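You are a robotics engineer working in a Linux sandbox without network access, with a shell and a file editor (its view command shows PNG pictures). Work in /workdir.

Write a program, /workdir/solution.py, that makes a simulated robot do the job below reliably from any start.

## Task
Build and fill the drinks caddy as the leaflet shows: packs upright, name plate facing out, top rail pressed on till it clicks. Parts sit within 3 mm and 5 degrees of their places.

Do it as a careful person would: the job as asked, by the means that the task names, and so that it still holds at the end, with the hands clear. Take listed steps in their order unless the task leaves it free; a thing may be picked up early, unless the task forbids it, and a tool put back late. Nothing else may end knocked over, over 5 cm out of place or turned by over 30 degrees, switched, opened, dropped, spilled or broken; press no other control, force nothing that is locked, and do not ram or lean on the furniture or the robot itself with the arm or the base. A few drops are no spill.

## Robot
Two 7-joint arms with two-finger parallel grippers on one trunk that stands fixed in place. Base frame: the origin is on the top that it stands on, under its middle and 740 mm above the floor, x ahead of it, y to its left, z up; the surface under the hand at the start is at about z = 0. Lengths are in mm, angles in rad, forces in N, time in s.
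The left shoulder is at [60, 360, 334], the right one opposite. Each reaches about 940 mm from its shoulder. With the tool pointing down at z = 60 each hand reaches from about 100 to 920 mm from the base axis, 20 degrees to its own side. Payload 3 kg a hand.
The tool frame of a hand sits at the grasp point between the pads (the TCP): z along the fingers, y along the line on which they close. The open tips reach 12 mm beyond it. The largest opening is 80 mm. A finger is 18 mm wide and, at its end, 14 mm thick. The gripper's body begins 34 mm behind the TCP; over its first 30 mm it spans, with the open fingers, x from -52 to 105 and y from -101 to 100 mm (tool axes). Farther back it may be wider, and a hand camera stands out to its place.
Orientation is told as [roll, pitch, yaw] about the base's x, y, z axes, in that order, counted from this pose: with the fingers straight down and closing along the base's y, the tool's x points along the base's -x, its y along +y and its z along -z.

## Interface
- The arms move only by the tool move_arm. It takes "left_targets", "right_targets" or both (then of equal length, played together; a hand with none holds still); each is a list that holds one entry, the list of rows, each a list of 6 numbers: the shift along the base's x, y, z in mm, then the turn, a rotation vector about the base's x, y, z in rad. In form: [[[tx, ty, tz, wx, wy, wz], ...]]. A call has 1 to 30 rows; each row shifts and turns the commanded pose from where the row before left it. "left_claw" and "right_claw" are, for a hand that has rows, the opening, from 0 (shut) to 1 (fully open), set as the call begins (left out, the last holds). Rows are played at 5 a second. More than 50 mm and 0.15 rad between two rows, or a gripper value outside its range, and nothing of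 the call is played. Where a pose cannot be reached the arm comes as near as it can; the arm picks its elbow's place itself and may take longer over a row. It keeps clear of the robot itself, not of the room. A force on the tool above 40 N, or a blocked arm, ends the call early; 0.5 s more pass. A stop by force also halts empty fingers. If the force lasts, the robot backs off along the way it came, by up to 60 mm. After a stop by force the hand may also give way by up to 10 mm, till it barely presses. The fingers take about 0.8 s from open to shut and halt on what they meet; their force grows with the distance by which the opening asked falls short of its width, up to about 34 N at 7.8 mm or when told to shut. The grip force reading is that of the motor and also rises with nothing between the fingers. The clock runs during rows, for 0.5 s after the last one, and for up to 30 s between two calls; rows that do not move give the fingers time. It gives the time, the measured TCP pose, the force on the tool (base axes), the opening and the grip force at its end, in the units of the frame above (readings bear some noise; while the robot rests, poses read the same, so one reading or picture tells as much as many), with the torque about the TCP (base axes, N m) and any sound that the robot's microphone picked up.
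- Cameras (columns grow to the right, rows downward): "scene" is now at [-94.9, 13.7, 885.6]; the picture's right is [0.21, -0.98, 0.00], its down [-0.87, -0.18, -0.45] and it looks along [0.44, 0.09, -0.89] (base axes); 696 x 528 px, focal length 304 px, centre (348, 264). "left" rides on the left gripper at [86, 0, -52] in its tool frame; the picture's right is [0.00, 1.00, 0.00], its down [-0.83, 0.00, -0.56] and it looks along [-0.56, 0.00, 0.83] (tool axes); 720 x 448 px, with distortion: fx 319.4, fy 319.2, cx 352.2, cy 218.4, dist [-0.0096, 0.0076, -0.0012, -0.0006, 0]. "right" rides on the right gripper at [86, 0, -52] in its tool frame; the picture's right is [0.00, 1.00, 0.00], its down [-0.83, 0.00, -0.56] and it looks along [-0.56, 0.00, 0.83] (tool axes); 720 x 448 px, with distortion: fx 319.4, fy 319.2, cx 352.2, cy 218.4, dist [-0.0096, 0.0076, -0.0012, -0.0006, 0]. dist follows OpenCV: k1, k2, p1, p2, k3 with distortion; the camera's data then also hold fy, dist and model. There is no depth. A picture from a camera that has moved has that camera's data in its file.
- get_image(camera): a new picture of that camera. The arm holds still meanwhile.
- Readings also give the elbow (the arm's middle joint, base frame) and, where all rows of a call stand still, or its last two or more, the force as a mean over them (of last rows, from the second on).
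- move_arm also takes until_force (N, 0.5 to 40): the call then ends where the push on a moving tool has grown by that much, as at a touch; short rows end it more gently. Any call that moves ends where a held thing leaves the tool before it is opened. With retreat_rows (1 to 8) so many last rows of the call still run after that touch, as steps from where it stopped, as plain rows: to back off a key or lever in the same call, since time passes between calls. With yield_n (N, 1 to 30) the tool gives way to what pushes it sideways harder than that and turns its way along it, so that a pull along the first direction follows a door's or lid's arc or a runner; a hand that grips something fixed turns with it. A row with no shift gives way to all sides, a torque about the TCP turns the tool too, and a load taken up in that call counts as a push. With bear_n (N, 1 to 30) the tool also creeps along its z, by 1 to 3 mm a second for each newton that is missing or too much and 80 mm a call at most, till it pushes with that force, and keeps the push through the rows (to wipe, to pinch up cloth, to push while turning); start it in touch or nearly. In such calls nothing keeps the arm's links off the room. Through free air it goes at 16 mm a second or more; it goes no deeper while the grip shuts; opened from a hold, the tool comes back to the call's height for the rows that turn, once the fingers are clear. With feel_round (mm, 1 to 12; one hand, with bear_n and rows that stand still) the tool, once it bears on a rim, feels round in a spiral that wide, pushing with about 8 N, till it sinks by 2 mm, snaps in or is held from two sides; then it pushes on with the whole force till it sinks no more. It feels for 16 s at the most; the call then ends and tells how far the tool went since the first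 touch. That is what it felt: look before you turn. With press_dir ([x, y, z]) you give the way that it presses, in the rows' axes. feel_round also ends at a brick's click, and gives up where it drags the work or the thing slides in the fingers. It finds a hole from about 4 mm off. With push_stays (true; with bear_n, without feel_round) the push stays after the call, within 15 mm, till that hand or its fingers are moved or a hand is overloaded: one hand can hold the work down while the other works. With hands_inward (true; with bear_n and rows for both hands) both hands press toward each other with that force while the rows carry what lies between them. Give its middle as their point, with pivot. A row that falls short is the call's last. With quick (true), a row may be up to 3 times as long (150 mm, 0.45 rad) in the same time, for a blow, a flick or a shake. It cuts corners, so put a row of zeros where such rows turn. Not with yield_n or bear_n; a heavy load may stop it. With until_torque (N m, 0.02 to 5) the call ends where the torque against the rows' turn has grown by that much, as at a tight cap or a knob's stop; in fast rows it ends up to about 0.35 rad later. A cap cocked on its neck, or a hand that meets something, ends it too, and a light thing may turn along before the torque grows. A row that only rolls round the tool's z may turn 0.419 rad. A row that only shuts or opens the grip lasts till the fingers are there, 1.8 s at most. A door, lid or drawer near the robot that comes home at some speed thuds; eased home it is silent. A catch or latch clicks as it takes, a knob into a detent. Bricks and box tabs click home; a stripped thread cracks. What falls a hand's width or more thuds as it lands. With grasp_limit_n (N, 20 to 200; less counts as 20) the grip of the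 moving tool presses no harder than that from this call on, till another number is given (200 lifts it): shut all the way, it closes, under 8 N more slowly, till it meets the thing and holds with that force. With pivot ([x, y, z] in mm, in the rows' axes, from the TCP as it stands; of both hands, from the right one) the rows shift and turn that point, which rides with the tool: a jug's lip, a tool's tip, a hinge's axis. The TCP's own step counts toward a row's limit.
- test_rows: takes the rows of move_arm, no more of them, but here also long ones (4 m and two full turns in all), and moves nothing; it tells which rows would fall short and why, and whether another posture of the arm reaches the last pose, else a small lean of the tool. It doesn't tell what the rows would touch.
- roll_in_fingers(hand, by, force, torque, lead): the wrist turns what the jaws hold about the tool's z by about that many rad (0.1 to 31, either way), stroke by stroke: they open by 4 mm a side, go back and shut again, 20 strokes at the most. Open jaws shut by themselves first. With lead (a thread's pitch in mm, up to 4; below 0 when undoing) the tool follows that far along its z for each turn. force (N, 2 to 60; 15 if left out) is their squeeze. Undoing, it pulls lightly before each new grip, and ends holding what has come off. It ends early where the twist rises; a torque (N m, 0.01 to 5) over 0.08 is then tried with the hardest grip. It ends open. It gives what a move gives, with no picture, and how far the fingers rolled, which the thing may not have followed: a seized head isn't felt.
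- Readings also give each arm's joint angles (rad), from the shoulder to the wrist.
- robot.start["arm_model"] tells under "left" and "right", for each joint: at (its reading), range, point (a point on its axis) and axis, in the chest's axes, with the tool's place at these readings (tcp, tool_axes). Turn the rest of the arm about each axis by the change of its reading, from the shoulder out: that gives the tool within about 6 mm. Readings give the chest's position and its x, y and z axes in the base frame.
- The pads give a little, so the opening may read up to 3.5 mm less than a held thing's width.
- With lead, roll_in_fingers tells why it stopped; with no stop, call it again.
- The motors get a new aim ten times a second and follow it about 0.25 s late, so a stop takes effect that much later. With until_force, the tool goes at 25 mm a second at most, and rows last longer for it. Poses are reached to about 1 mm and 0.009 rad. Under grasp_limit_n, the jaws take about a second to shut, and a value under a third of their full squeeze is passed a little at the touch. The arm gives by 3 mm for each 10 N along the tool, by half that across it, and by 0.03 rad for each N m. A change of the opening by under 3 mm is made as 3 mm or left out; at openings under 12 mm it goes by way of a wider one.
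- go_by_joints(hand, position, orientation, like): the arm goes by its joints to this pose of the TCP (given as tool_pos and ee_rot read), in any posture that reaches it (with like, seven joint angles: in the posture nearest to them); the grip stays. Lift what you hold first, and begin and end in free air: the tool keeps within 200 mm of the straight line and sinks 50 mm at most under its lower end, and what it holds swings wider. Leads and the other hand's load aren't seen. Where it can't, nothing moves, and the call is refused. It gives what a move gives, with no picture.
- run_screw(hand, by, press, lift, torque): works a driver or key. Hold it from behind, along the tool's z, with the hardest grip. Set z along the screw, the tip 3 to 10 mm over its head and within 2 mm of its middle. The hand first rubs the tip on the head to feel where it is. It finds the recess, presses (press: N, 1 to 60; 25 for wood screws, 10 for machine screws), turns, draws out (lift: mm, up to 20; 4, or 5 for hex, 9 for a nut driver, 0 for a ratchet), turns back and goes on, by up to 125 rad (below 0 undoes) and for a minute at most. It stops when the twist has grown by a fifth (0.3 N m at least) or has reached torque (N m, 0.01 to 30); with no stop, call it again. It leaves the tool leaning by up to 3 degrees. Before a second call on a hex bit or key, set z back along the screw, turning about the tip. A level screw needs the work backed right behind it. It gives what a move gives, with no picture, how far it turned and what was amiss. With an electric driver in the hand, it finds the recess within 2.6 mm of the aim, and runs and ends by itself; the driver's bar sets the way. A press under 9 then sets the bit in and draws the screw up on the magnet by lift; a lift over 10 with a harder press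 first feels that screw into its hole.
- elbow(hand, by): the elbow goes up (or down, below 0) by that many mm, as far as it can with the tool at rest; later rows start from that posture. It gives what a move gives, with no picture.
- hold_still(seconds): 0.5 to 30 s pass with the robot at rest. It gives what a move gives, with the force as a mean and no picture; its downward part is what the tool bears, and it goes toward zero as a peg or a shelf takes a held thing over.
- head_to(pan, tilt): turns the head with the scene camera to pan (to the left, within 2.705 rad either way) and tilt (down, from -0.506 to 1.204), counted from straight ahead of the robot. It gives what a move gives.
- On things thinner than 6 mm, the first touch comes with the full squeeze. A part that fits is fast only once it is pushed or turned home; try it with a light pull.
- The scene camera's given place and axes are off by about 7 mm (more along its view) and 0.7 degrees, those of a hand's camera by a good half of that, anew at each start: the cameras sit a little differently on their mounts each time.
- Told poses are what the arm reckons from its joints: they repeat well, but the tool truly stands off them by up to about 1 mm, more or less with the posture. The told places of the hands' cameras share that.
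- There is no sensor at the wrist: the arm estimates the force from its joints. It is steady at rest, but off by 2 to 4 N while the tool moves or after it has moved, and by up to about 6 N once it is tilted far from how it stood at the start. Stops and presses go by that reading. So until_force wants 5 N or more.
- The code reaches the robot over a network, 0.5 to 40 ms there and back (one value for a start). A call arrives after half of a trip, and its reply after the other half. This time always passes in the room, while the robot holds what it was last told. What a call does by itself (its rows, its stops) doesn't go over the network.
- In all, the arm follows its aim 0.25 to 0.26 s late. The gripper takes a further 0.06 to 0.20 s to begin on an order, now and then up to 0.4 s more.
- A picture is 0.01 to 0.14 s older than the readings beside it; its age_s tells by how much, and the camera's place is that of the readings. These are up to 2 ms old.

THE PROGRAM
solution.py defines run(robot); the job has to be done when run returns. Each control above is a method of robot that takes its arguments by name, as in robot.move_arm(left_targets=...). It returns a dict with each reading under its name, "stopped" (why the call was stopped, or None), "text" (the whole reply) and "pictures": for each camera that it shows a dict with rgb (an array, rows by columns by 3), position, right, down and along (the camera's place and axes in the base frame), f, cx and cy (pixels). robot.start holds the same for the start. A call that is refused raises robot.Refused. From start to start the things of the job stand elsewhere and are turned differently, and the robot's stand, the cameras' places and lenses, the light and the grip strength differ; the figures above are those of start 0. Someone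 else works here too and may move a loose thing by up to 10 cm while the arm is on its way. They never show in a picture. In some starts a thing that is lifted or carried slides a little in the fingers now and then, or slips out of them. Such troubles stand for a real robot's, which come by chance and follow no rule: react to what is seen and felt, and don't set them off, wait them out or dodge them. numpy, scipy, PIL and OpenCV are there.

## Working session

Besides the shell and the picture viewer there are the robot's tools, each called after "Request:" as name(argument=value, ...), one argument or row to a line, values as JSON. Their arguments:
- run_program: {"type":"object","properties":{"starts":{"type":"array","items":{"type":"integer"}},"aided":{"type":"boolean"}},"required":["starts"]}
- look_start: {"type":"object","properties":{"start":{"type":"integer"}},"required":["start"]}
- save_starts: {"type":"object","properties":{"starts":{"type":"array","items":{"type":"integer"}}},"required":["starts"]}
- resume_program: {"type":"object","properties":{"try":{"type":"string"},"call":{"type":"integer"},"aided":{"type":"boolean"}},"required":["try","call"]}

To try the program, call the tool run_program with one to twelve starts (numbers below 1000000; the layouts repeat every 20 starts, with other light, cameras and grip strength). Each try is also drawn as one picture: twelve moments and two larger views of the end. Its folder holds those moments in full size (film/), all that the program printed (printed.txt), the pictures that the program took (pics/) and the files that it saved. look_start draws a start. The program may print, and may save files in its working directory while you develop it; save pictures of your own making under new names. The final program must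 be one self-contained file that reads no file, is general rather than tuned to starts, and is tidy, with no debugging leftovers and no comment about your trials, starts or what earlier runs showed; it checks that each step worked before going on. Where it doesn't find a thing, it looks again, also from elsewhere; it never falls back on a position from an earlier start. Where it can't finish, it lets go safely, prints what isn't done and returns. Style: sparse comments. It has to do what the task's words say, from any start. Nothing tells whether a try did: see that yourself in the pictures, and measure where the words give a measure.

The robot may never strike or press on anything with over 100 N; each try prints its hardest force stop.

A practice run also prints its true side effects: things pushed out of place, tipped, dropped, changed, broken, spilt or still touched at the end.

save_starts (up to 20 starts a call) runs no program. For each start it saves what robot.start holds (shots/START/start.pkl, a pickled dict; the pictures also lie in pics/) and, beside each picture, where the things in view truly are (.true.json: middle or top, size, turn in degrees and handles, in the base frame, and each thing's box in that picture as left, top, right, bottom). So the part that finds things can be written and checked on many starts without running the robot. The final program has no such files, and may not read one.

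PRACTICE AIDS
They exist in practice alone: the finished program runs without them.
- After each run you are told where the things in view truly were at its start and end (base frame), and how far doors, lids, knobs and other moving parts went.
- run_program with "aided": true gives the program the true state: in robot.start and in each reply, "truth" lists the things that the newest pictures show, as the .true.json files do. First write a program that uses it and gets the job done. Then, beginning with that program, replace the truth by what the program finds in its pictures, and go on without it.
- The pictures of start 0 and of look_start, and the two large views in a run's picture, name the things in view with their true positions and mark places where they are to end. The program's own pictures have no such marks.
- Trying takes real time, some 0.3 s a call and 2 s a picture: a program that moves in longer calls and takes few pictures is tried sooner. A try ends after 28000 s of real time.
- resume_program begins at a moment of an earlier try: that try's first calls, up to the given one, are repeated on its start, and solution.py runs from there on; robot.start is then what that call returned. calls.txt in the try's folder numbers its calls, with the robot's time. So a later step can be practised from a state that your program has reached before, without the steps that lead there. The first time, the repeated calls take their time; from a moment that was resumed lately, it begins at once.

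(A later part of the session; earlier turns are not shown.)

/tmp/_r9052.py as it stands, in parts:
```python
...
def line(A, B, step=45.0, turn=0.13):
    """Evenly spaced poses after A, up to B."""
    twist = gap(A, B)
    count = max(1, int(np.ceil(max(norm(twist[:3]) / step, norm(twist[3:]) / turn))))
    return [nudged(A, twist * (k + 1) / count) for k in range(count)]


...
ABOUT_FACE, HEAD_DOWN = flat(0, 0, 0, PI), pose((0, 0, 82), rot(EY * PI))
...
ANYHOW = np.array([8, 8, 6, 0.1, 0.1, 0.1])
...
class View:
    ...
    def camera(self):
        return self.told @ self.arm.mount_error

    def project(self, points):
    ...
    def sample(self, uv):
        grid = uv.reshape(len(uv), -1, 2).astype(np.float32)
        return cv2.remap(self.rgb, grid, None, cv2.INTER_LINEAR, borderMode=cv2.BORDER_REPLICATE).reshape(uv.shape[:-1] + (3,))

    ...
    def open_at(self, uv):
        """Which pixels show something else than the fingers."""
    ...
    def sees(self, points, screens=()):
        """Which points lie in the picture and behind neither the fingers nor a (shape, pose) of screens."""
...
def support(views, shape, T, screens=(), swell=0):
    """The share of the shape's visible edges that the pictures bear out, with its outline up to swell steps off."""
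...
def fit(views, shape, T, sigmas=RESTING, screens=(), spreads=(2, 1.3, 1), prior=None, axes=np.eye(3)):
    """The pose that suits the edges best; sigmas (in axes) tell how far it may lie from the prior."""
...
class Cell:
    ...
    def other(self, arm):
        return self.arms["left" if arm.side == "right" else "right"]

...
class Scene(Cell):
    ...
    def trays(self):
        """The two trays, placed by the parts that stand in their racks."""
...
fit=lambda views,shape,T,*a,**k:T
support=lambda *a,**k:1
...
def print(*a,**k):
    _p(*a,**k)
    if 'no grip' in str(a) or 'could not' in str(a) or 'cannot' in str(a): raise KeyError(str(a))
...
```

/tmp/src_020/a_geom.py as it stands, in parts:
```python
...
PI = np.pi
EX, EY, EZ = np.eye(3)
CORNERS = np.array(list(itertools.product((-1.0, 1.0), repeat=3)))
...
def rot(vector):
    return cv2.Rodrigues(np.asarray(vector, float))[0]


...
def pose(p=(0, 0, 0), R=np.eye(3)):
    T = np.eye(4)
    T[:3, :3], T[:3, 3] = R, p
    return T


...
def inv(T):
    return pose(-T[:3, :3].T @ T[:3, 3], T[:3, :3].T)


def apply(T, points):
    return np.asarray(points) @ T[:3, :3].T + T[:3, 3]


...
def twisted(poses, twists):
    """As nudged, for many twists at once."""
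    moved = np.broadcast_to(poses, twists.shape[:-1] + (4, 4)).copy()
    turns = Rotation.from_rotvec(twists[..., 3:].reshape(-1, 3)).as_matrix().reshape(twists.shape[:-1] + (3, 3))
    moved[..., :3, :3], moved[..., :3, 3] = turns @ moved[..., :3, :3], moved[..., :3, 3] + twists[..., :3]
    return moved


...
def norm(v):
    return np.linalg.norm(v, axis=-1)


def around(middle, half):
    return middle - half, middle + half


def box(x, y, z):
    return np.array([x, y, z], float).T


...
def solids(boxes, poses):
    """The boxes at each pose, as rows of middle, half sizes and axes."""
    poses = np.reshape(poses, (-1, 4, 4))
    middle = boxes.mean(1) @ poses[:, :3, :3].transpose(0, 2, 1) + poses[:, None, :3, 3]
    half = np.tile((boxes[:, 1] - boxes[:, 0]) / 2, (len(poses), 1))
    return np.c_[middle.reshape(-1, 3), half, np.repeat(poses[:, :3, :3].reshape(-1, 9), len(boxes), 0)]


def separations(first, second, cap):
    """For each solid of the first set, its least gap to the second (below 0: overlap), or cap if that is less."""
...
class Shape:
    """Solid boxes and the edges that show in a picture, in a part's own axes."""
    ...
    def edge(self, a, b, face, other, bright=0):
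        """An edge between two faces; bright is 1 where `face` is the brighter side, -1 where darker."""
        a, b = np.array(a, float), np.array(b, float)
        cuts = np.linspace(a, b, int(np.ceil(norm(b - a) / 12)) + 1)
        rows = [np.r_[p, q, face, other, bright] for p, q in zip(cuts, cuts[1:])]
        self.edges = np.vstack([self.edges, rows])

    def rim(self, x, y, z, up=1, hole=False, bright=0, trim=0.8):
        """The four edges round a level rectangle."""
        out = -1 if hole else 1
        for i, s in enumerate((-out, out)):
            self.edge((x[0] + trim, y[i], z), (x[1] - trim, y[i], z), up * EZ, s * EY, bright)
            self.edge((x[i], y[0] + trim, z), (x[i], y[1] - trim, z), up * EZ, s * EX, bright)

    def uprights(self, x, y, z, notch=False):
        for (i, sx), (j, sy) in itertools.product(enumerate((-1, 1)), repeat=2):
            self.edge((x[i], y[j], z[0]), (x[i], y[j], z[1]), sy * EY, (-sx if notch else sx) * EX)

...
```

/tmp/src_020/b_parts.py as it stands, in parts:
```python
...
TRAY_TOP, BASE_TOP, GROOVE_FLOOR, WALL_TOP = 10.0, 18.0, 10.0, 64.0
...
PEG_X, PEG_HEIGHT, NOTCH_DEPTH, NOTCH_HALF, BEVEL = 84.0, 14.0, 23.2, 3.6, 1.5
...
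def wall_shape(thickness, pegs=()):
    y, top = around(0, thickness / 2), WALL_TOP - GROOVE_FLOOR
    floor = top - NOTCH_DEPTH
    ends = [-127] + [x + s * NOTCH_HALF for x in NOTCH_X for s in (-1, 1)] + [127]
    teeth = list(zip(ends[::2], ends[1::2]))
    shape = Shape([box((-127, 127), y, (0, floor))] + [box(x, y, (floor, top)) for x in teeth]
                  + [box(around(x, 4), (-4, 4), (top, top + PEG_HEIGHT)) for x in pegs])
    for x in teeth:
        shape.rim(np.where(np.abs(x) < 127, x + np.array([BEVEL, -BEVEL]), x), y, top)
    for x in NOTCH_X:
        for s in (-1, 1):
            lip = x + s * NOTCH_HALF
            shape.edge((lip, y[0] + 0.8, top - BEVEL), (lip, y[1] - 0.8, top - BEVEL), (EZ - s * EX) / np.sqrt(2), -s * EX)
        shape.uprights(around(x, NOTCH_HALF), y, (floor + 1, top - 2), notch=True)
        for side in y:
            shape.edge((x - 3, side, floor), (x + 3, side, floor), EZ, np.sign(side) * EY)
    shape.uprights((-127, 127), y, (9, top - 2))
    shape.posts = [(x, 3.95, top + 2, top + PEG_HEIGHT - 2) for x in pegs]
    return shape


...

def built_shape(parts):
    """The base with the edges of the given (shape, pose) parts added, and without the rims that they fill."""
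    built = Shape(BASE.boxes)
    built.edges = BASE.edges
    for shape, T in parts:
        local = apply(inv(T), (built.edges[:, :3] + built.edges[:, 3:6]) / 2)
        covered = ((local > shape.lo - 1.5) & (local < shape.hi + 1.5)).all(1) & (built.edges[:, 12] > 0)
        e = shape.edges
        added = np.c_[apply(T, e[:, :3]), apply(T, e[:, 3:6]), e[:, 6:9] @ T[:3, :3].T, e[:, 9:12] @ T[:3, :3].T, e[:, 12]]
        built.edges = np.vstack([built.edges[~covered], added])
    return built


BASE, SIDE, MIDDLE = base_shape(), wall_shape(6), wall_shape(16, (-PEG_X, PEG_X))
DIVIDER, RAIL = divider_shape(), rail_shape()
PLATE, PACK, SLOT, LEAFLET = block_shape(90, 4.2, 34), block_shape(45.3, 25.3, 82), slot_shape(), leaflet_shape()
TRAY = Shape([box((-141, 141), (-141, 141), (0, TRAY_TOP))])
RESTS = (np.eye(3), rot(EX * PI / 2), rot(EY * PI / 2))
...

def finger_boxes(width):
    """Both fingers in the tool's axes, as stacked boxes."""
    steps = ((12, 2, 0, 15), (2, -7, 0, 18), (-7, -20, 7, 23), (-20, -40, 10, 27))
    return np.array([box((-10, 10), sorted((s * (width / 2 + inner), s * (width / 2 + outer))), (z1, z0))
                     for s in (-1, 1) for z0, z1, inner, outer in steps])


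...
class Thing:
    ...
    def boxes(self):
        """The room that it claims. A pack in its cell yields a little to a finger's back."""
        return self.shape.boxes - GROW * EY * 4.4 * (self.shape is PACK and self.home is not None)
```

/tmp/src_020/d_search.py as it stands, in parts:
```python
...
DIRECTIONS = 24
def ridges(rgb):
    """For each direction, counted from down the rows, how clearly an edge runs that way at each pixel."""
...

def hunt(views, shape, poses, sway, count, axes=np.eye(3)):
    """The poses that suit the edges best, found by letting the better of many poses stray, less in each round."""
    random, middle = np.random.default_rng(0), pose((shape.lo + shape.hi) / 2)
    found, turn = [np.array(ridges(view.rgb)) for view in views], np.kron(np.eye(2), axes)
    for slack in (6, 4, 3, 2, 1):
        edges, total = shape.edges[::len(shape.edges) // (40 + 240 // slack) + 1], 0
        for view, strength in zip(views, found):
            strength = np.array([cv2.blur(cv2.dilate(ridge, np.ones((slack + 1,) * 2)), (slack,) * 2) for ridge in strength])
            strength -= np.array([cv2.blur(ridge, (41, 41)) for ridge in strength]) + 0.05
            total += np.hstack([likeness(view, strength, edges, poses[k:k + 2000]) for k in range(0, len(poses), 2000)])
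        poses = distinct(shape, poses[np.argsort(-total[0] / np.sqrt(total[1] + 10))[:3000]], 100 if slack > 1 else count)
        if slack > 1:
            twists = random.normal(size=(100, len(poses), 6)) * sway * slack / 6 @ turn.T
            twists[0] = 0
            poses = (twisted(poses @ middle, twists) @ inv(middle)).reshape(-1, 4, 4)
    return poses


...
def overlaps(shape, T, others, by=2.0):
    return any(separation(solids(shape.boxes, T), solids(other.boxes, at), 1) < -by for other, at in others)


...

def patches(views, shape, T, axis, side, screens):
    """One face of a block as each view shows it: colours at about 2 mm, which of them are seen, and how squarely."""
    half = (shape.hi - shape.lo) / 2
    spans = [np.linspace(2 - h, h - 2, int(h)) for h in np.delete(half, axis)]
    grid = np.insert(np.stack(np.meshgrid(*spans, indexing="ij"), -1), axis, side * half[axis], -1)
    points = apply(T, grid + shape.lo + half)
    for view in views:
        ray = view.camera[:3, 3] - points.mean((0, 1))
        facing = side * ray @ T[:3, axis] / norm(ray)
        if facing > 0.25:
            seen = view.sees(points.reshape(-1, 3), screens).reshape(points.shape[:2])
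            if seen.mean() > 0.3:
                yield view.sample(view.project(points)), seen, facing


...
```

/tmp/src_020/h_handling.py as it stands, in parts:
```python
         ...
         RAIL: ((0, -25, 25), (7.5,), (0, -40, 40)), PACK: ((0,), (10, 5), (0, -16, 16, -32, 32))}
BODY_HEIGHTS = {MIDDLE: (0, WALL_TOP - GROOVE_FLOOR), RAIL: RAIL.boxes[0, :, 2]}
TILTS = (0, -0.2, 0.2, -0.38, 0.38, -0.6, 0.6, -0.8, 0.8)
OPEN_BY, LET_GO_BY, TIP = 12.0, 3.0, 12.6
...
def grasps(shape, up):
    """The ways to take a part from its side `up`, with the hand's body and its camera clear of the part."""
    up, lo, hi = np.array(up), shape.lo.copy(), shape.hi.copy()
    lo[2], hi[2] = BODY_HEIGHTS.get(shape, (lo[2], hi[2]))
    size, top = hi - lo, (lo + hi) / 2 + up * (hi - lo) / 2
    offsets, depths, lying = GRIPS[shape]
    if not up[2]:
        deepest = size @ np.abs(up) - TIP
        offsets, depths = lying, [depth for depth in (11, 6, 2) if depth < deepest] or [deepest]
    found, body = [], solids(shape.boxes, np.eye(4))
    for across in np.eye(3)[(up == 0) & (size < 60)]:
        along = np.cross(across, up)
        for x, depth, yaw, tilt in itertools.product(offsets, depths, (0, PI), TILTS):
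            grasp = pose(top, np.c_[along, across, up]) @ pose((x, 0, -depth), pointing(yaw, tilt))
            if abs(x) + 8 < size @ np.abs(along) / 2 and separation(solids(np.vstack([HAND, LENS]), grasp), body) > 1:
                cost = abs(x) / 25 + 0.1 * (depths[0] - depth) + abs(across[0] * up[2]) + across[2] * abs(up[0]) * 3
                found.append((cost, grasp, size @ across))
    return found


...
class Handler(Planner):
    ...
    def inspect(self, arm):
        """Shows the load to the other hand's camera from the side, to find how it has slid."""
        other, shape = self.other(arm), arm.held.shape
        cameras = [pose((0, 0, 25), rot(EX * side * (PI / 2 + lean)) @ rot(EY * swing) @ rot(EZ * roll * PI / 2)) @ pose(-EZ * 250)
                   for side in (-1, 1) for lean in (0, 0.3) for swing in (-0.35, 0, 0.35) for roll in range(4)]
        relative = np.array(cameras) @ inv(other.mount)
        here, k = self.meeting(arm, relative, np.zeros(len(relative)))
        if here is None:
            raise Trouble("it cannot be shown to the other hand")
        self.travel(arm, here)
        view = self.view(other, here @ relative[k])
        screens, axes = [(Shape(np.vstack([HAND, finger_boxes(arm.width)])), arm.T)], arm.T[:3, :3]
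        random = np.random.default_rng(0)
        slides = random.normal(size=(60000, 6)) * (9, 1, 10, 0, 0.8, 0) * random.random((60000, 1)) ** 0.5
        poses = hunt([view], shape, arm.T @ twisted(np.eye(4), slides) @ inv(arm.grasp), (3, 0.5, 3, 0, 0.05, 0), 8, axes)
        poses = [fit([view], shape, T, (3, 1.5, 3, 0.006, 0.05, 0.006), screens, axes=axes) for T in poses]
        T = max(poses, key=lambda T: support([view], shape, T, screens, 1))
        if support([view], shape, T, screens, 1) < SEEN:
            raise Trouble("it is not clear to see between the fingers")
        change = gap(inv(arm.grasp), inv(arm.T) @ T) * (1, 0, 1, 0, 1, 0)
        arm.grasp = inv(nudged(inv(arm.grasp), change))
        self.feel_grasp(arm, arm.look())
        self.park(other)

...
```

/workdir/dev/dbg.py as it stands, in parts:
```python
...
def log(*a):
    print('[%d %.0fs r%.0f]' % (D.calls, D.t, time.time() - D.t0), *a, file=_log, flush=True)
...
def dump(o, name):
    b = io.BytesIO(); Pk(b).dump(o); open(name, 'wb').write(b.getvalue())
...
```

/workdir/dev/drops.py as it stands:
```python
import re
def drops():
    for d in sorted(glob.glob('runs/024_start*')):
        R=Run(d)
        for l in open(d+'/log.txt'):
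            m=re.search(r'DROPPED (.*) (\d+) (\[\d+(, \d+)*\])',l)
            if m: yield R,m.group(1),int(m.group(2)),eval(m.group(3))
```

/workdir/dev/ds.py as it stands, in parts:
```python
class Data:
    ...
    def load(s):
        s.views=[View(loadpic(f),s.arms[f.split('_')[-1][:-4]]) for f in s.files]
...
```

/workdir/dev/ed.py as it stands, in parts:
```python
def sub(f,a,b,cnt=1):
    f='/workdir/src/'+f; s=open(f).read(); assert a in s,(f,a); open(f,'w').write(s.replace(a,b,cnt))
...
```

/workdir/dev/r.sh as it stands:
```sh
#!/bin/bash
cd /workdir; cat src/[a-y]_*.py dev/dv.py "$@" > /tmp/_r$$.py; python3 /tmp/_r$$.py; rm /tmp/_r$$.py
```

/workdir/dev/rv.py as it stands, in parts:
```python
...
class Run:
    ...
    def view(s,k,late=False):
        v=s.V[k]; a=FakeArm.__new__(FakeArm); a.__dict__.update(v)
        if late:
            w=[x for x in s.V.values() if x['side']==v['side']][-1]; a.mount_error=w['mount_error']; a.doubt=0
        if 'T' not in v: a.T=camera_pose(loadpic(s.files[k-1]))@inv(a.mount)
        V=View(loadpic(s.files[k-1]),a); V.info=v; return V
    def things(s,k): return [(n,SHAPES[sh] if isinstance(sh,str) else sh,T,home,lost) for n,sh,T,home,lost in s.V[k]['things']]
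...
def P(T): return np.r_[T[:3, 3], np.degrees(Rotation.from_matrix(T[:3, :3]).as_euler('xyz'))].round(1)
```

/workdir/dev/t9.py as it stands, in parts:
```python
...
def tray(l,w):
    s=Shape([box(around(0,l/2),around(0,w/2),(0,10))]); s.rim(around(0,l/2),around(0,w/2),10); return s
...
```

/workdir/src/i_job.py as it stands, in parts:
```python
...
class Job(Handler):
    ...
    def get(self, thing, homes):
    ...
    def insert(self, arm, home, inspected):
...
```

View /workdir/v/m.png

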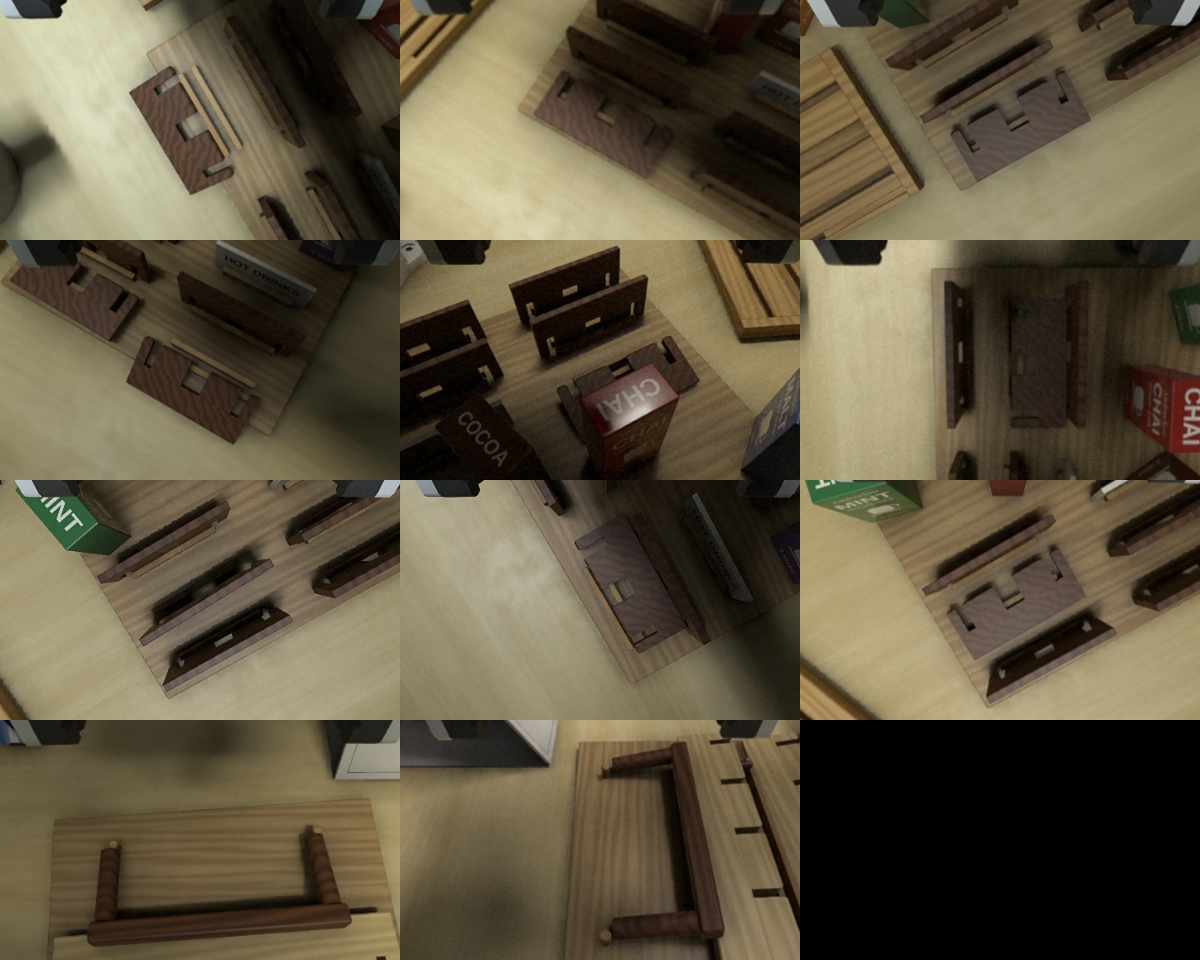

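```bash
cd /workdir && sed -n '/^class Shape/,$p' src/a_geom.py; python3 -c "import cv2; print(cv2.__version__, cv2.createLineSegmentDetector())"; cat > /tmp/t.py <<'E'
A=list(drops())
def rect(V,T,xs,zs,y,s=6):
    X,Z=np.meshgrid(np.arange(*xs,1/s),np.arange(*zs,1/s)[::-1])
    im=V.sample(V.project(apply(T,np.stack([X,0*X+y,Z],-1))))
    return (255*(im/im.max())**.7).astype(np.uint8)[...,::-1]
R,nm,i,ks=A[8]
rows=[]
ims=[rect(R.view(k),pose((229-23,-59,22),np.c_[rot(EZ*.017)@EY,-EZ*1.0*-1*-1,-rot(EZ*.017)@EX]*(1,1,-1)*(1,1,1)),(-60,60),(-8,54),-3,5) for k in ks[1:3]]
rows.append(np.hstack(ims))
pl=[]
for d in sorted(glob.glob('runs/023_start*')):
    R=Run(d)
    for k in R.V:
        if 21<k<40 and not R.V[k]['held']:
            th=[t for t in R.things(k) if t[0]=='name plate']
            if not th: continue
            T=th[0][2]; V=R.view(k); ray=V.camera[:3,3]-T[:3,3]; f=ray@T[:3,1]/norm(ray)
            if abs(f)>.3 and norm(ray)<330 and V.sees(apply(T,[[-40,0,40],[40,0,40]])).all():
                im=rect(V,T if f<0 else T@ABOUT_FACE,(-50,50),(-2,38),-2.1,3); pl.append(im); break
while len(pl)%4: pl.append(pl[0]*0)
rows+=[np.hstack(pl[i:i+4]) for i in range(0,len(pl),4)]
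cv2.imwrite('v/m.png',np.vstack(rows))
E
dev/r.sh dev/rv.py dev/drops.py /tmp/t.py
```

```text
class Shape:
    """Solid boxes and the edges that show in a picture, in a part's own axes."""

    def __init__(self, boxes):
        self.boxes = np.array(boxes, float)
        self.lo, self.hi = self.boxes[:, 0].min(0), self.boxes[:, 1].max(0)
        self.edges, self.posts = np.zeros((0, 13)), []

    def edge(self, a, b, face, other, bright=0):
        """An edge between two faces; bright is 1 where `face` is the brighter side, -1 where darker."""
        a, b = np.array(a, float), np.array(b, float)
        cuts = np.linspace(a, b, int(np.ceil(norm(b - a) / 12)) + 1)
        rows = [np.r_[p, q, face, other, bright] for p, q in zip(cuts, cuts[1:])]
        self.edges = np.vstack([self.edges, rows])

    def rim(self, x, y, z, up=1, hole=False, bright=0, trim=0.8):
        """The four edges round a level rectangle."""
        out = -1 if hole else 1
        for i, s in enumerate((-out, out)):
            self.edge((x[0] + trim, y[i], z), (x[1] - trim, y[i], z), up * EZ, s * EY, bright)
            self.edge((x[i], y[0] + trim, z), (x[i], y[1] - trim, z), up * EZ, s * EX, bright)

    def uprights(self, x, y, z, notch=False):
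        for (i, sx), (j, sy) in itertools.product(enumerate((-1, 1)), repeat=2):
            self.edge((x[i], y[j], z[0]), (x[i], y[j], z[1]), sy * EY, (-sx if notch else sx) * EX)

    def outline(self, eye):
        """The edges, and the flanks of the dark round posts as seen from eye."""
        rows = [self.edges]
        for x, radius, z0, z1 in self.posts:
            toward = np.r_[eye[0] - x, eye[1], 0]
            near = min(radius / norm(toward), 0.9)
            toward /= norm(toward)
            cuts = np.linspace(z0, z1, int((z1 - z0) / 12) + 2)
            for side in (-1, 1):
                out = toward * near + side * np.cross(EZ, toward) * np.sqrt(1 - near ** 2)
                p = x * EX + radius * out
                rows.append([np.r_[p + a * EZ, p + b * EZ, toward, out, -1] for a, b in zip(cuts, cuts[1:])])
        return np.vstack(rows)
4.12.0 < cv2.LineSegmentDetector 0x7f42f8458c10>
```

View /workdir/v/m.png

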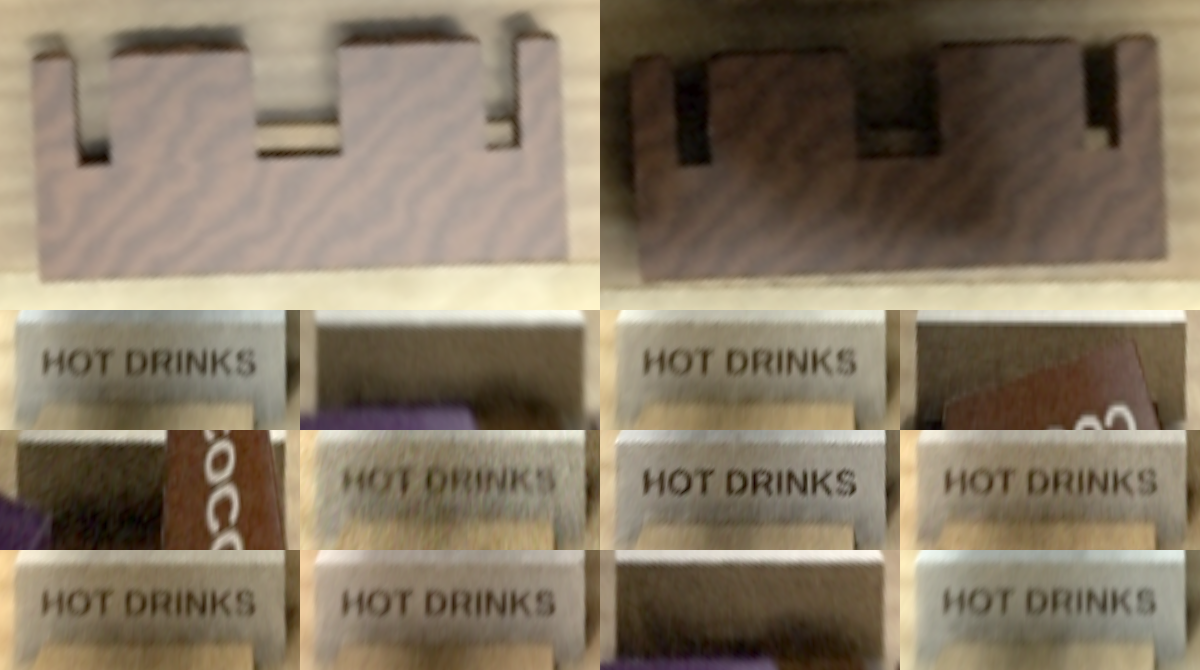

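```bash
cd /workdir && cat > /tmp/e.py <<'E'
from ed import *
sub('b_parts.py','''    shape.uprights((-127, 127), y, (9, top - 2))
''','''    shape.uprights((-127, 127), y, (1, top - 2))
    shape.rim((-127, 127), y, 0, up=-1)
''')
sub('b_parts.py','''    for side in (-1, 1):
        shape.edge((52.85 * side, -2.2, 0.15), (52.85 * side, 2.2, 0.15), side * EX, -EZ)
    for x in notches:
        shape.uprights(x, y, (10, NOTCH_DEPTH - 1), notch=True)
''','''    for side in (-1, 1):
        shape.edge((52.85 * side, -2.2, 0.15), (52.85 * side, 2.2, 0.15), side * EX, -EZ)
        for left, right in zip(ends[::2], ends[1::2]):
            shape.edge((left + 2, 2.85 * side, 0.15), (right - 2, 2.85 * side, 0.15), side * EY, -EZ)
    for x in notches:
        shape.uprights(x, y, (2.5, NOTCH_DEPTH - 1), notch=True)
''')
sub('b_parts.py','''def built_shape(parts):''','''def rack_shape(part):
    """The two ridges between which a thin part stands on its tray."""
    return Shape([box(around(0, 0.7 * part.hi[0]), around(side * (part.hi[1] + 3), 2), (0, 9)) for side in (-1, 1)])


def racked_shape(part):
    racked = Shape(np.vstack([part.boxes, RACKS[part].boxes]))
    racked.edges = part.edges
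    return racked


def built_shape(parts):''')
sub('b_parts.py','''TRAY = Shape(''','''RACKS = {part: rack_shape(part) for part in (SIDE, DIVIDER, PLATE)}
BODY_HEIGHTS = {MIDDLE: (0, WALL_TOP - GROOVE_FLOOR), RAIL: RAIL.boxes[0, :, 2]}
TRAY = Shape(''')
sub('b_parts.py','''def finger_boxes(width):''','''def body_of(shape):
    """The corners of a part's main block, without pegs and posts."""
    lo, hi = shape.lo.copy(), shape.hi.copy()
    lo[2], hi[2] = BODY_HEIGHTS.get(shape, (lo[2], hi[2]))
    return lo, hi


def finger_boxes(width):''')
sub('h_handling.py','''BODY_HEIGHTS = {MIDDLE: (0, WALL_TOP - GROOVE_FLOOR), RAIL: RAIL.boxes[0, :, 2]}
''','')
sub('h_handling.py','''    up, lo, hi = np.array(up), shape.lo.copy(), shape.hi.copy()
    lo[2], hi[2] = BODY_HEIGHTS.get(shape, (lo[2], hi[2]))
''','''    up, (lo, hi) = np.array(up), body_of(shape)
''')
sub('d_search.py','''def hunt(views, shape, poses, sway, count, axes=np.eye(3)):
    """The poses that suit the edges best, found by letting the better of many poses stray, less in each round."""
    random, middle = np.random.default_rng(0), pose((shape.lo + shape.hi) / 2)
    found, turn = [np.array(ridges(view.rgb)) for view in views], np.kron(np.eye(2), axes)
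''','''def hunt(views, shape, poses, sway, count):
    """The poses that suit the edges best, found by letting the better of many stray in their own axes, less in each round."""
    random, middle = np.random.default_rng(0), pose((shape.lo + shape.hi) / 2)
    found = [np.array(ridges(view.rgb)) for view in views]
''')
sub('d_search.py','''            twists = random.normal(size=(100, len(poses), 6)) * sway * slack / 6 @ turn.T
            twists[0] = 0
            poses = (twisted(poses @ middle, twists) @ inv(middle)).reshape(-1, 4, 4)
''','''            twists = random.normal(size=(100, len(poses), 6)) * sway * slack / 6
            twists[0] = 0
            poses = (poses @ twisted(middle, twists) @ inv(middle)).reshape(-1, 4, 4)
''')
sub('h_handling.py','''        poses = hunt([view], shape, arm.T @ twisted(np.eye(4), slides) @ inv(arm.grasp), (3, 0.5, 3, 0, 0.05, 0), 8, axes)
''','''        sway = np.kron(np.eye(2), arm.grasp[:3, :3] ** 2) @ (3, 0.5, 3, 0, 0.05, 0)
        poses = hunt([view], shape, arm.T @ twisted(np.eye(4), slides) @ inv(arm.grasp), sway, 8)
''')
sub('d_search.py','''def patches(views,''','''def segments(view):
    """The straight edges of a picture, as the rays to their two ends."""
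    grey = np.log(view.rgb.mean(2) / 12 + 1) * 82
    ends = cv2.createLineSegmentDetector().detect(grey.astype(np.uint8))[0].reshape(-1, 2, 2)
    ends = ends[norm(ends[:, 1] - ends[:, 0]) > 12]
    return np.insert((ends - view.centre) / view.f, 2, 1, axis=2) @ view.camera[:3, :3].T


def straight_edges(views, region, known, count):
    """The ends of the longest edges in a region that three views agree on and that belong to none of the known solids."""
    found, (lo, hi) = [], np.array([*region, (2.5, 130)]).T
    for (a, rays), (b, theirs) in itertools.combinations([(view.camera[:3, 3], segments(view)) for view in views], 2):
        normals = np.cross(theirs[:, 0], theirs[:, 1])
        ends = a + np.moveaxis(normals @ (b - a) / (rays @ normals.T), 2, 1)[..., None] * rays[:, None]
        middles = ends.mean(2) - b
        between = (np.cross(theirs[:, 0], middles) * np.cross(middles, theirs[:, 1])).sum(2) > 0
        found.append(ends[between & ((ends > lo) & (ends < hi)).all((2, 3))])
    found, scores = np.vstack(found), []
    for view in views:
        uv = view.project(np.linspace(found[:, 0], found[:, 1], 9))
        kind = np.rint(np.arctan2(*(uv[-1] - uv[0]).T) / PI * DIRECTIONS).astype(int) % DIRECTIONS
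        column, row = np.moveaxis(np.clip(uv, 0, view.size - 1).astype(int), -1, 0)
        strength = np.array([cv2.dilate(ridge, np.ones((2, 2))) for ridge in ridges(view.rgb)])
        scores.append((strength[kind, row, column] * view.open_at(uv)).mean(0))
    merit = np.sort(scores, 0)[-3:].prod(0) * np.sqrt(np.minimum(norm(found[:, 1] - found[:, 0]), 60))
    found = found[np.argsort(-merit)[:60 * count]]
    dots = solids(np.zeros((1, 2, 3)), [pose(point) for point in np.linspace(found[:, 0], found[:, 1], 3).reshape(-1, 3)])
    found, kept = found[separations(dots, known, 5).reshape(3, -1).max(0) > 2], []
    while len(found) and len(kept) < count:
        kept.append(found[0])
        found = found[np.minimum(norm(found - found[0]).max(1), norm(found - found[0, ::-1]).max(1)) > 8]
    return kept


def poses_along(shape, a, b):
    """The poses above the table that put one of the shape's long edges on the line from a to b."""
    lo, hi = body_of(shape)
    k, length = (hi - lo).argmax(), norm(b - a)
    axis, corners = np.eye(3)[k], np.where(CORNERS > 0, hi, lo)
    starts = [corner + axis * slide for corner in corners[CORNERS[:, k] <= 0] for slide in np.arange(-3, hi[k] - lo[k] - length + 7, 4)]
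    line_up = Rotation.align_vectors([b - a], [axis])[0].as_matrix()
    rolled = np.array([pose(a, line_up @ rot(axis * roll)) for roll in np.arange(0, 2 * PI, 0.15)])
    poses = (rolled[:, None] @ np.reshape([pose(-start) for start in starts], (-1, 4, 4))).reshape(-1, 4, 4)
    return poses[(poses[:, 2, :3] @ corners.T).min(1) + poses[:, 2, 3] > -2.5]


def search_fallen(views, shape, region, screens, floors):
    """Poses, at any slant, where the pictures show the shape apart from the screens, after their supports."""
    known = np.vstack([solids(other.boxes, T) for other, T in screens + floors])
    poses = [poses_along(shape, *ends) for ends in straight_edges(views, region, known, 25)] if len(views) > 2 else []
    if not sum(map(len, poses)):
        return []
    lo, hi = body_of(shape)
    sway = np.r_[2.5, 2.5, 2.5, 4 / np.maximum(norm((hi - lo) * (1 - np.eye(3))), 40)]
    found = []
    for T in hunt(views, shape, np.vstack(poses), sway, 20):
        if not overlaps(shape, T, [screen for screen in screens if screen[0] is not BASE] + floors, 4):
            T = fit(views, shape, T, ANYHOW, screens, (3, 2, 1.3, 1, 1))
            found.append((support(views, shape, T, screens), T))
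    return sorted(found, key=lambda item: -item[0])


def patches(views,''')
E
PYTHONPATH=dev python3 /tmp/e.py; grep -n "^CORNERS\|^GROW" src/a_geom.py; sed -n '/^def twisted/,/^def gap/p;/^def solids/,/^def separation(/p' src/a_geom.py
cat > dev/tfall.py <<'E'
import time,sys
A=list(drops()); sel=eval(os.environ.get('SEL','range(len(A))')); done={}
for n,(R,nm,i,ks) in enumerate(A):
    if n not in sel: continue
    th0=R.things(min(k for k in R.V if len(R.V[k]['things'])>=19)); th=R.things(ks[0]); V=[R.view(k) for k in ks]
    racks=[(RACKS[sh],T) for _,sh,T,_,_ in th0 if sh in RACKS]
    class S: pass
    s=S(); s.loose=lambda shape:[Thing(a,sh,T) for a,sh,T,_,_ in th0 if sh is shape]
    floors=[(t.shape,t.T) for t in Scene.trays(s)]
    scr=[(sh,T) for _,sh,T,_,lost in th if not lost]+racks+[x for (d,j),x in done.items() if d==R.d]
    shape,T0=th[i][1],th[i][2]; at=Thing('',shape,T0).middle; reach=70+np.max(shape.hi-shape.lo)/2
    t=time.time(); f=search_fallen(V,shape,[around(at[0],reach),around(at[1],reach)],scr,floors)
    if not f: print(n,nm,'NONE'); continue
    T=f[0][1]; done[R.d,i]=(shape,T); c=Thing('',shape,T).middle; tr=min(R.V[ks[-1]]['truth'],key=lambda t:norm(c-t['centre']))
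    alt=max([sc for sc,U in f if norm(Thing('',shape,U).middle-c)>3 or abs(U[:3,2]@T[:3,2])<.99 or (shape not in (PACK,PLATE) and U[:3,2]@T[:3,2]<0)],default=0)
    print(n,nm,'%.0fs'%(time.time()-t),'sup %.2f alt %.2f'%(f[0][0],alt),P(T)[2:].tolist(),'d',(c-tr['centre']).round(1).tolist(),tr.get('tilt'),flush=True)
    pickle.dump(T,open('/tmp/fall_%d.pkl'%n,'wb'))
E
(SEL="range(0,16)" timeout 560 dev/r.sh dev/rv.py dev/drops.py dev/tfall.py > /tmp/f1.txt 2>&1 &  SEL="range(16,33)" timeout 560 dev/r.sh dev/rv.py dev/drops.py dev/tfall.py > /tmp/f2.txt 2>&1; wait); cat /tmp/f1.txt /tmp/f2.txt
```

```text
15:CORNERS = np.array(list(itertools.product((-1.0, 1.0), repeat=3)))
16:GROW = np.array([[-1.0], [1.0]])
def twisted(poses, twists):
    """As nudged, for many twists at once."""
    moved = np.broadcast_to(poses, twists.shape[:-1] + (4, 4)).copy()
    turns = Rotation.from_rotvec(twists[..., 3:].reshape(-1, 3)).as_matrix().reshape(twists.shape[:-1] + (3, 3))
    moved[..., :3, :3], moved[..., :3, 3] = turns @ moved[..., :3, :3], moved[..., :3, 3] + twists[..., :3]
    return moved


def gap(A, B):
def solids(boxes, poses):
    """The boxes at each pose, as rows of middle, half sizes and axes."""
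    poses = np.reshape(poses, (-1, 4, 4))
    middle = boxes.mean(1) @ poses[:, :3, :3].transpose(0, 2, 1) + poses[:, None, :3, 3]
    half = np.tile((boxes[:, 1] - boxes[:, 0]) / 2, (len(poses), 1))
    return np.c_[middle.reshape(-1, 3), half, np.repeat(poses[:, :3, :3].reshape(-1, 9), len(boxes), 0)]


def separations(first, second, cap):
    """For each solid of the first set, its least gap to the second (below 0: overlap), or cap if that is less."""
    axes = second[:, 6:].reshape(-1, 3, 3)
    local = np.einsum("abi,bij->abj", first[:, None, :3] - second[:, :3], axes)
    i, j = np.nonzero((np.abs(local) - second[:, 3:6]).max(-1) - norm(first[:, None, 3:6]) < cap)
    a, b = first[i], second[j]
    back = a[:, 6:].reshape(-1, 3, 3).transpose(0, 2, 1)
    C = back @ axes[j]
    t = back @ (b[:, :3] - a[:, :3])[..., None]
    A, ha, hb = np.abs(C), a[:, 3:6, None], b[:, None, 3:6]
    p, q = [1, 2, 0], [2, 0, 1]
    faces = np.maximum(np.abs(t[..., 0]) - ha[..., 0] - (A * hb).sum(2),
                       np.abs((C * t).sum(1)) - hb[:, 0] - (A * ha).sum(1))
    crossed = (np.abs(t[:, q] * C[:, p] - t[:, p] * C[:, q]) - ha[:, p] * A[:, q] - ha[:, q] * A[:, p]
               - hb[..., p] * A[..., q] - hb[..., q] * A[..., p])
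    crossed = np.where(A < 0.999, crossed / np.sqrt(np.maximum(1 - C ** 2, 1e-6)), -np.inf)
    least = np.full(len(first), float(cap))
    np.minimum.at(least, i, np.maximum(faces.max(1), crossed.max((1, 2))))
    return least


def separation(first, second, cap=60.0):
0 divider 14s sup 0.84 alt 0.00 [18.4, -112.0, 0.0, 90.0] d [0.1, -0.5, -0.2] 110
1 malt 12s sup 0.47 alt 0.00 [64.7, 90.4, 51.6, 178.7] d [97.9, 6.9, 23.5] 0
2 long side 29s sup 0.83 alt 0.00 [11.9, -78.0, 0.1, 90.7] d [0.1, -1.1, -0.5] 79
3 middle wall NONE
4 divider 14s sup 0.80 alt 0.00 [23.7, 92.8, 0.0, -90.2] d [-0.2, 0.0, 0.6] 90
5 lemon NONE
6 long side 18s sup 0.87 alt 0.00 [10.3, -8.8, 0.0, 92.7] d [0.4, 0.4, 0.0] 9
7 middle wall 28s sup 0.85 alt 0.67 [10.4, 0.3, -0.0, 92.2] d [-0.3, 0.3, 0.4] 0
8 divider 14s sup 0.79 alt 0.00 [23.1, -92.2, -0.1, 88.6] d [-0.8, 0.3, 0.3] 90
9 divider 12s sup 0.83 alt 0.00 [25.8, 120.0, 0.1, -90.0] d [-0.2, 0.4, 0.3] 121
10 berry 10s sup 0.85 alt 0.52 [91.9, 179.6, -0.0, -93.0] d [-0.8, 0.5, -0.1] 0
11 long side 26s sup 0.81 alt 0.00 [18.6, -0.6, 0.1, -86.5] d [-0.1, -0.5, -0.4] 0
12 middle wall 31s sup 0.81 alt 0.65 [9.8, 0.2, -0.3, 95.8] d [-0.2, -0.4, -0.2] 0
13 malt NONE
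14 long side 27s sup 0.84 alt 0.00 [22.7, 90.4, 0.1, -85.9] d [-0.2, 0.4, 0.6] 90
15 top rail NONE
16 divider 15s sup 0.81 alt 0.00 [24.4, 103.6, 0.0, 89.7] d [-0.0, 0.4, -0.0] 105
17 orange 12s sup 0.51 alt 0.00 [57.4, -33.3, 88.3, 139.7] d [17.5, -1.6, 17.4] 0
18 long side 27s sup 0.89 alt 0.00 [22.8, 99.4, -0.4, 91.1] d [0.6, 0.1, -0.6] 101
19 middle wall 35s sup 0.85 alt 0.64 [18.0, -90.0, 0.1, -90.2] d [0.6, -0.4, -0.0] 90
20 divider 18s sup 0.77 alt 0.00 [22.1, 89.0, 0.2, 90.5] d [-0.6, -0.7, 0.5] 90
21 lemon NONE
22 long side 26s sup 0.81 alt 0.00 [18.7, -0.7, -0.0, -87.8] d [-0.8, -0.2, -0.3] 0
23 top rail NONE
24 divider 13s sup 0.85 alt 0.00 [19.7, -0.3, -0.1, 92.2] d [0.1, -0.0, 0.7] 0
25 divider 13s sup 0.85 alt 0.00 [21.9, 88.1, -0.0, 90.0] d [0.3, 0.2, 0.6] 90
26 chai 12s sup 0.88 alt 0.00 [10.5, 0.3, 0.0, -124.4] d [-53.5, 7.3, 0.5] 0
27 long side 25s sup 0.86 alt 0.69 [22.8, -100.2, -0.1, 95.6] d [0.0, 0.4, -0.0] 102
28 middle wall NONE
29 divider 13s sup 0.78 alt 0.00 [22.1, -91.4, -0.4, 90.9] d [-1.0, 0.6, -0.5] 90
30 cocoa NONE
31 long side 19s sup 0.78 alt 0.00 [24.5, 107.4, -0.2, -94.9] d [0.4, 0.2, 0.4] 109
32 middle wall NONE
```

```bash
cd /workdir && cat > /tmp/t.py <<'E'
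A=list(drops()); ims=[]
for n in (3,5,15,17,28,32):
    R,nm,i,ks=A[n]
    th0=R.things(min(k for k in R.V if len(R.V[k]['things'])>=19)); th=R.things(ks[0]); V=[R.view(k) for k in ks]
    racks=[(RACKS[sh],T) for _,sh,T,_,_ in th0 if sh in RACKS]
    class S: pass
    s=S(); s.loose=lambda shape:[Thing(a,sh,T) for a,sh,T,_,_ in th0 if sh is shape]
    floors=[(t.shape,t.T) for t in Scene.trays(s)]
    scr=[(sh,T) for _,sh,T,_,lost in th if not lost]+racks+[(A[j][0].things(ks[0])[A[j][2]][1],pickle.load(open('/tmp/fall_%d.pkl'%j,'rb'))) for j in range(n) if A[j][0] is R and A[j][1] in('divider','long side')]
    shape,T0=th[i][1],th[i][2]; at=Thing('',shape,T0).middle; reach=70+np.max(shape.hi-shape.lo)/2
    known = np.vstack([solids(other.boxes, T) for other, T in scr + floors])
    L=straight_edges(V,[around(at[0],reach),around(at[1],reach)],known,25)
    v=V[1]; im=(255*(v.rgb/255)**.7).astype(np.uint8)[...,::-1].copy()
    for j,e in enumerate(L):
        u=v.project(e); cv2.line(im,tuple(u[0].astype(int)),tuple(u[1].astype(int)),(0,255,0) if j<10 else (0,0,255),1)
    ims.append(im[40:400,100:620][::-1,::-1]); print(n,len(L),at.round())
cv2.imwrite('v/m.png',np.vstack([np.hstack(ims[i:i+3]) for i in (0,3)]))
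E
dev/r.sh dev/rv.py dev/drops.py /tmp/t.py
```

```text
3 25 [365. 495.  83.]
5 25 [ 454. -331.   85.]
15 25 [428. 403.  75.]
17 25 [440. -41.  79.]
28 25 [363. 488.  80.]
32 25 [364. 498.  82.]
```

View /workdir/v/m.png

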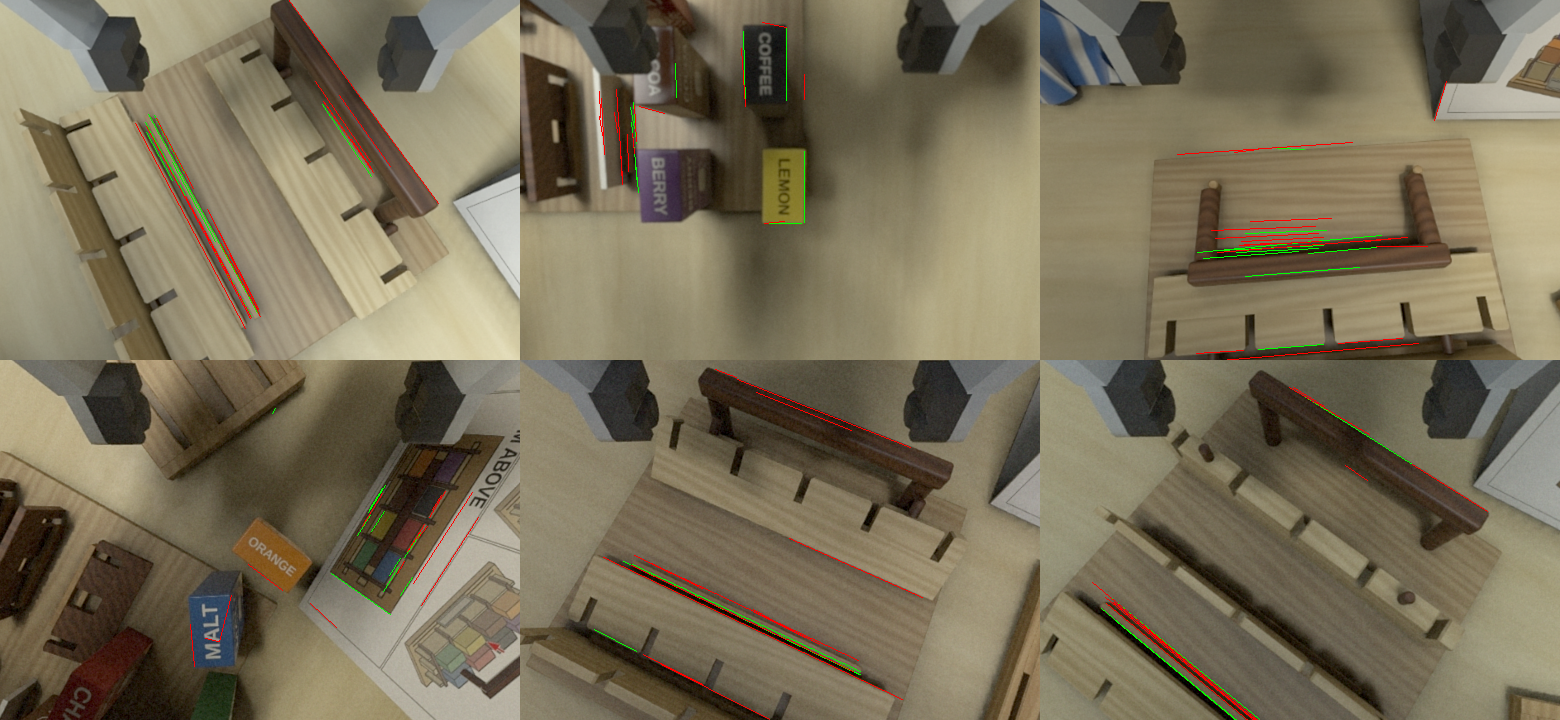

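```bash
cd /workdir && cat > /tmp/e.py <<'E'
from ed import *
between('d_search.py','def straight_edges(','def poses_along(','''def straight_edges(views):
    """The ends of edges in space, the clearest first: for each edge of a picture, the one that all views bear out best."""
    cameras, found, merits = [(view.camera[:3, 3], segments(view)) for view in views], [], []
    strengths = [np.array([cv2.dilate(ridge, np.ones((2, 2))) for ridge in ridges(view.rgb)]) for view in views]
    for a, rays in cameras:
        b = np.vstack([np.tile(b, (len(theirs), 1)) for b, theirs in cameras if b is not a])
        theirs = np.vstack([theirs for b, theirs in cameras if b is not a])
        normals = np.cross(theirs[:, 0], theirs[:, 1])
        ends = a + np.moveaxis((normals * (b - a)).sum(1) / (rays @ normals.T), 2, 1)[..., None] * rays[:, None]
        middles = ends.mean(2) - b
        between = (np.cross(theirs[:, 0], middles) * np.cross(middles, theirs[:, 1])).sum(2) > 0
        ok, merit = between & ((ends[..., 2] > -4) & (ends[..., 2] < 160)).all(2), np.zeros(between.shape)
        for view, strength in zip(views, strengths):
            uv = view.project(np.linspace(ends[ok, 0], ends[ok, 1], 9))
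            kind = np.rint(np.arctan2(*(uv[-1] - uv[0]).T) / PI * DIRECTIONS).astype(int) % DIRECTIONS
            column, row = np.moveaxis(np.clip(uv, 0, view.size - 1).astype(int), -1, 0)
            merit[ok] += np.sqrt(strength[kind, row, column] * view.open_at(uv)).mean(0) ** 2
        found.append(ends[np.arange(len(ends)), merit.argmax(1)])
        merits.append(merit.max(1))
    found = np.vstack(found)
    return found[np.argsort(-np.hstack(merits) ** 2 * np.sqrt(np.minimum(norm(found[:, 1] - found[:, 0]), 60)))]


def unexplained(edges, region, known, count):
    """The first edges in a region that differ from each other and belong to none of the known solids."""
    lo, hi = np.array([*region, (2.5, 130)]).T
    edges, kept = edges[((edges > lo) & (edges < hi)).all((1, 2))], []
    while len(edges) and len(kept) < count:
        dots = solids(np.repeat(np.linspace(*edges[0], 3)[:, None], 2, 1), np.eye(4))
        if separations(dots, known, 5).max() > 2:
            kept.append(edges[0])
        edges = edges[np.minimum(norm(edges - edges[0]).max(1), norm(edges - edges[0, ::-1]).max(1)) > 8]
    return kept


''')
sub('d_search.py',"    poses = [poses_along(shape, *ends) for ends in straight_edges(views, region, known, 25)] if len(views) > 2 else []\n",
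"    poses = [poses_along(shape, *ends) for ends in unexplained(straight_edges(views), region, known, 25)]\n")
E
PYTHONPATH=dev python3 /tmp/e.py; sed -i 's/L=straight_edges(V,/L=unexplained(straight_edges(V),/' /tmp/t.py; time dev/r.sh dev/rv.py dev/drops.py /tmp/t.py
```

```text
3 25 [365. 495.  83.]
5 25 [ 454. -331.   85.]
15 25 [428. 403.  75.]
17 25 [440. -41.  79.]
28 25 [363. 488.  80.]
32 25 [364. 498.  82.]
real	0m5.108s
user	0m4.786s
sys	0m0.511s
```

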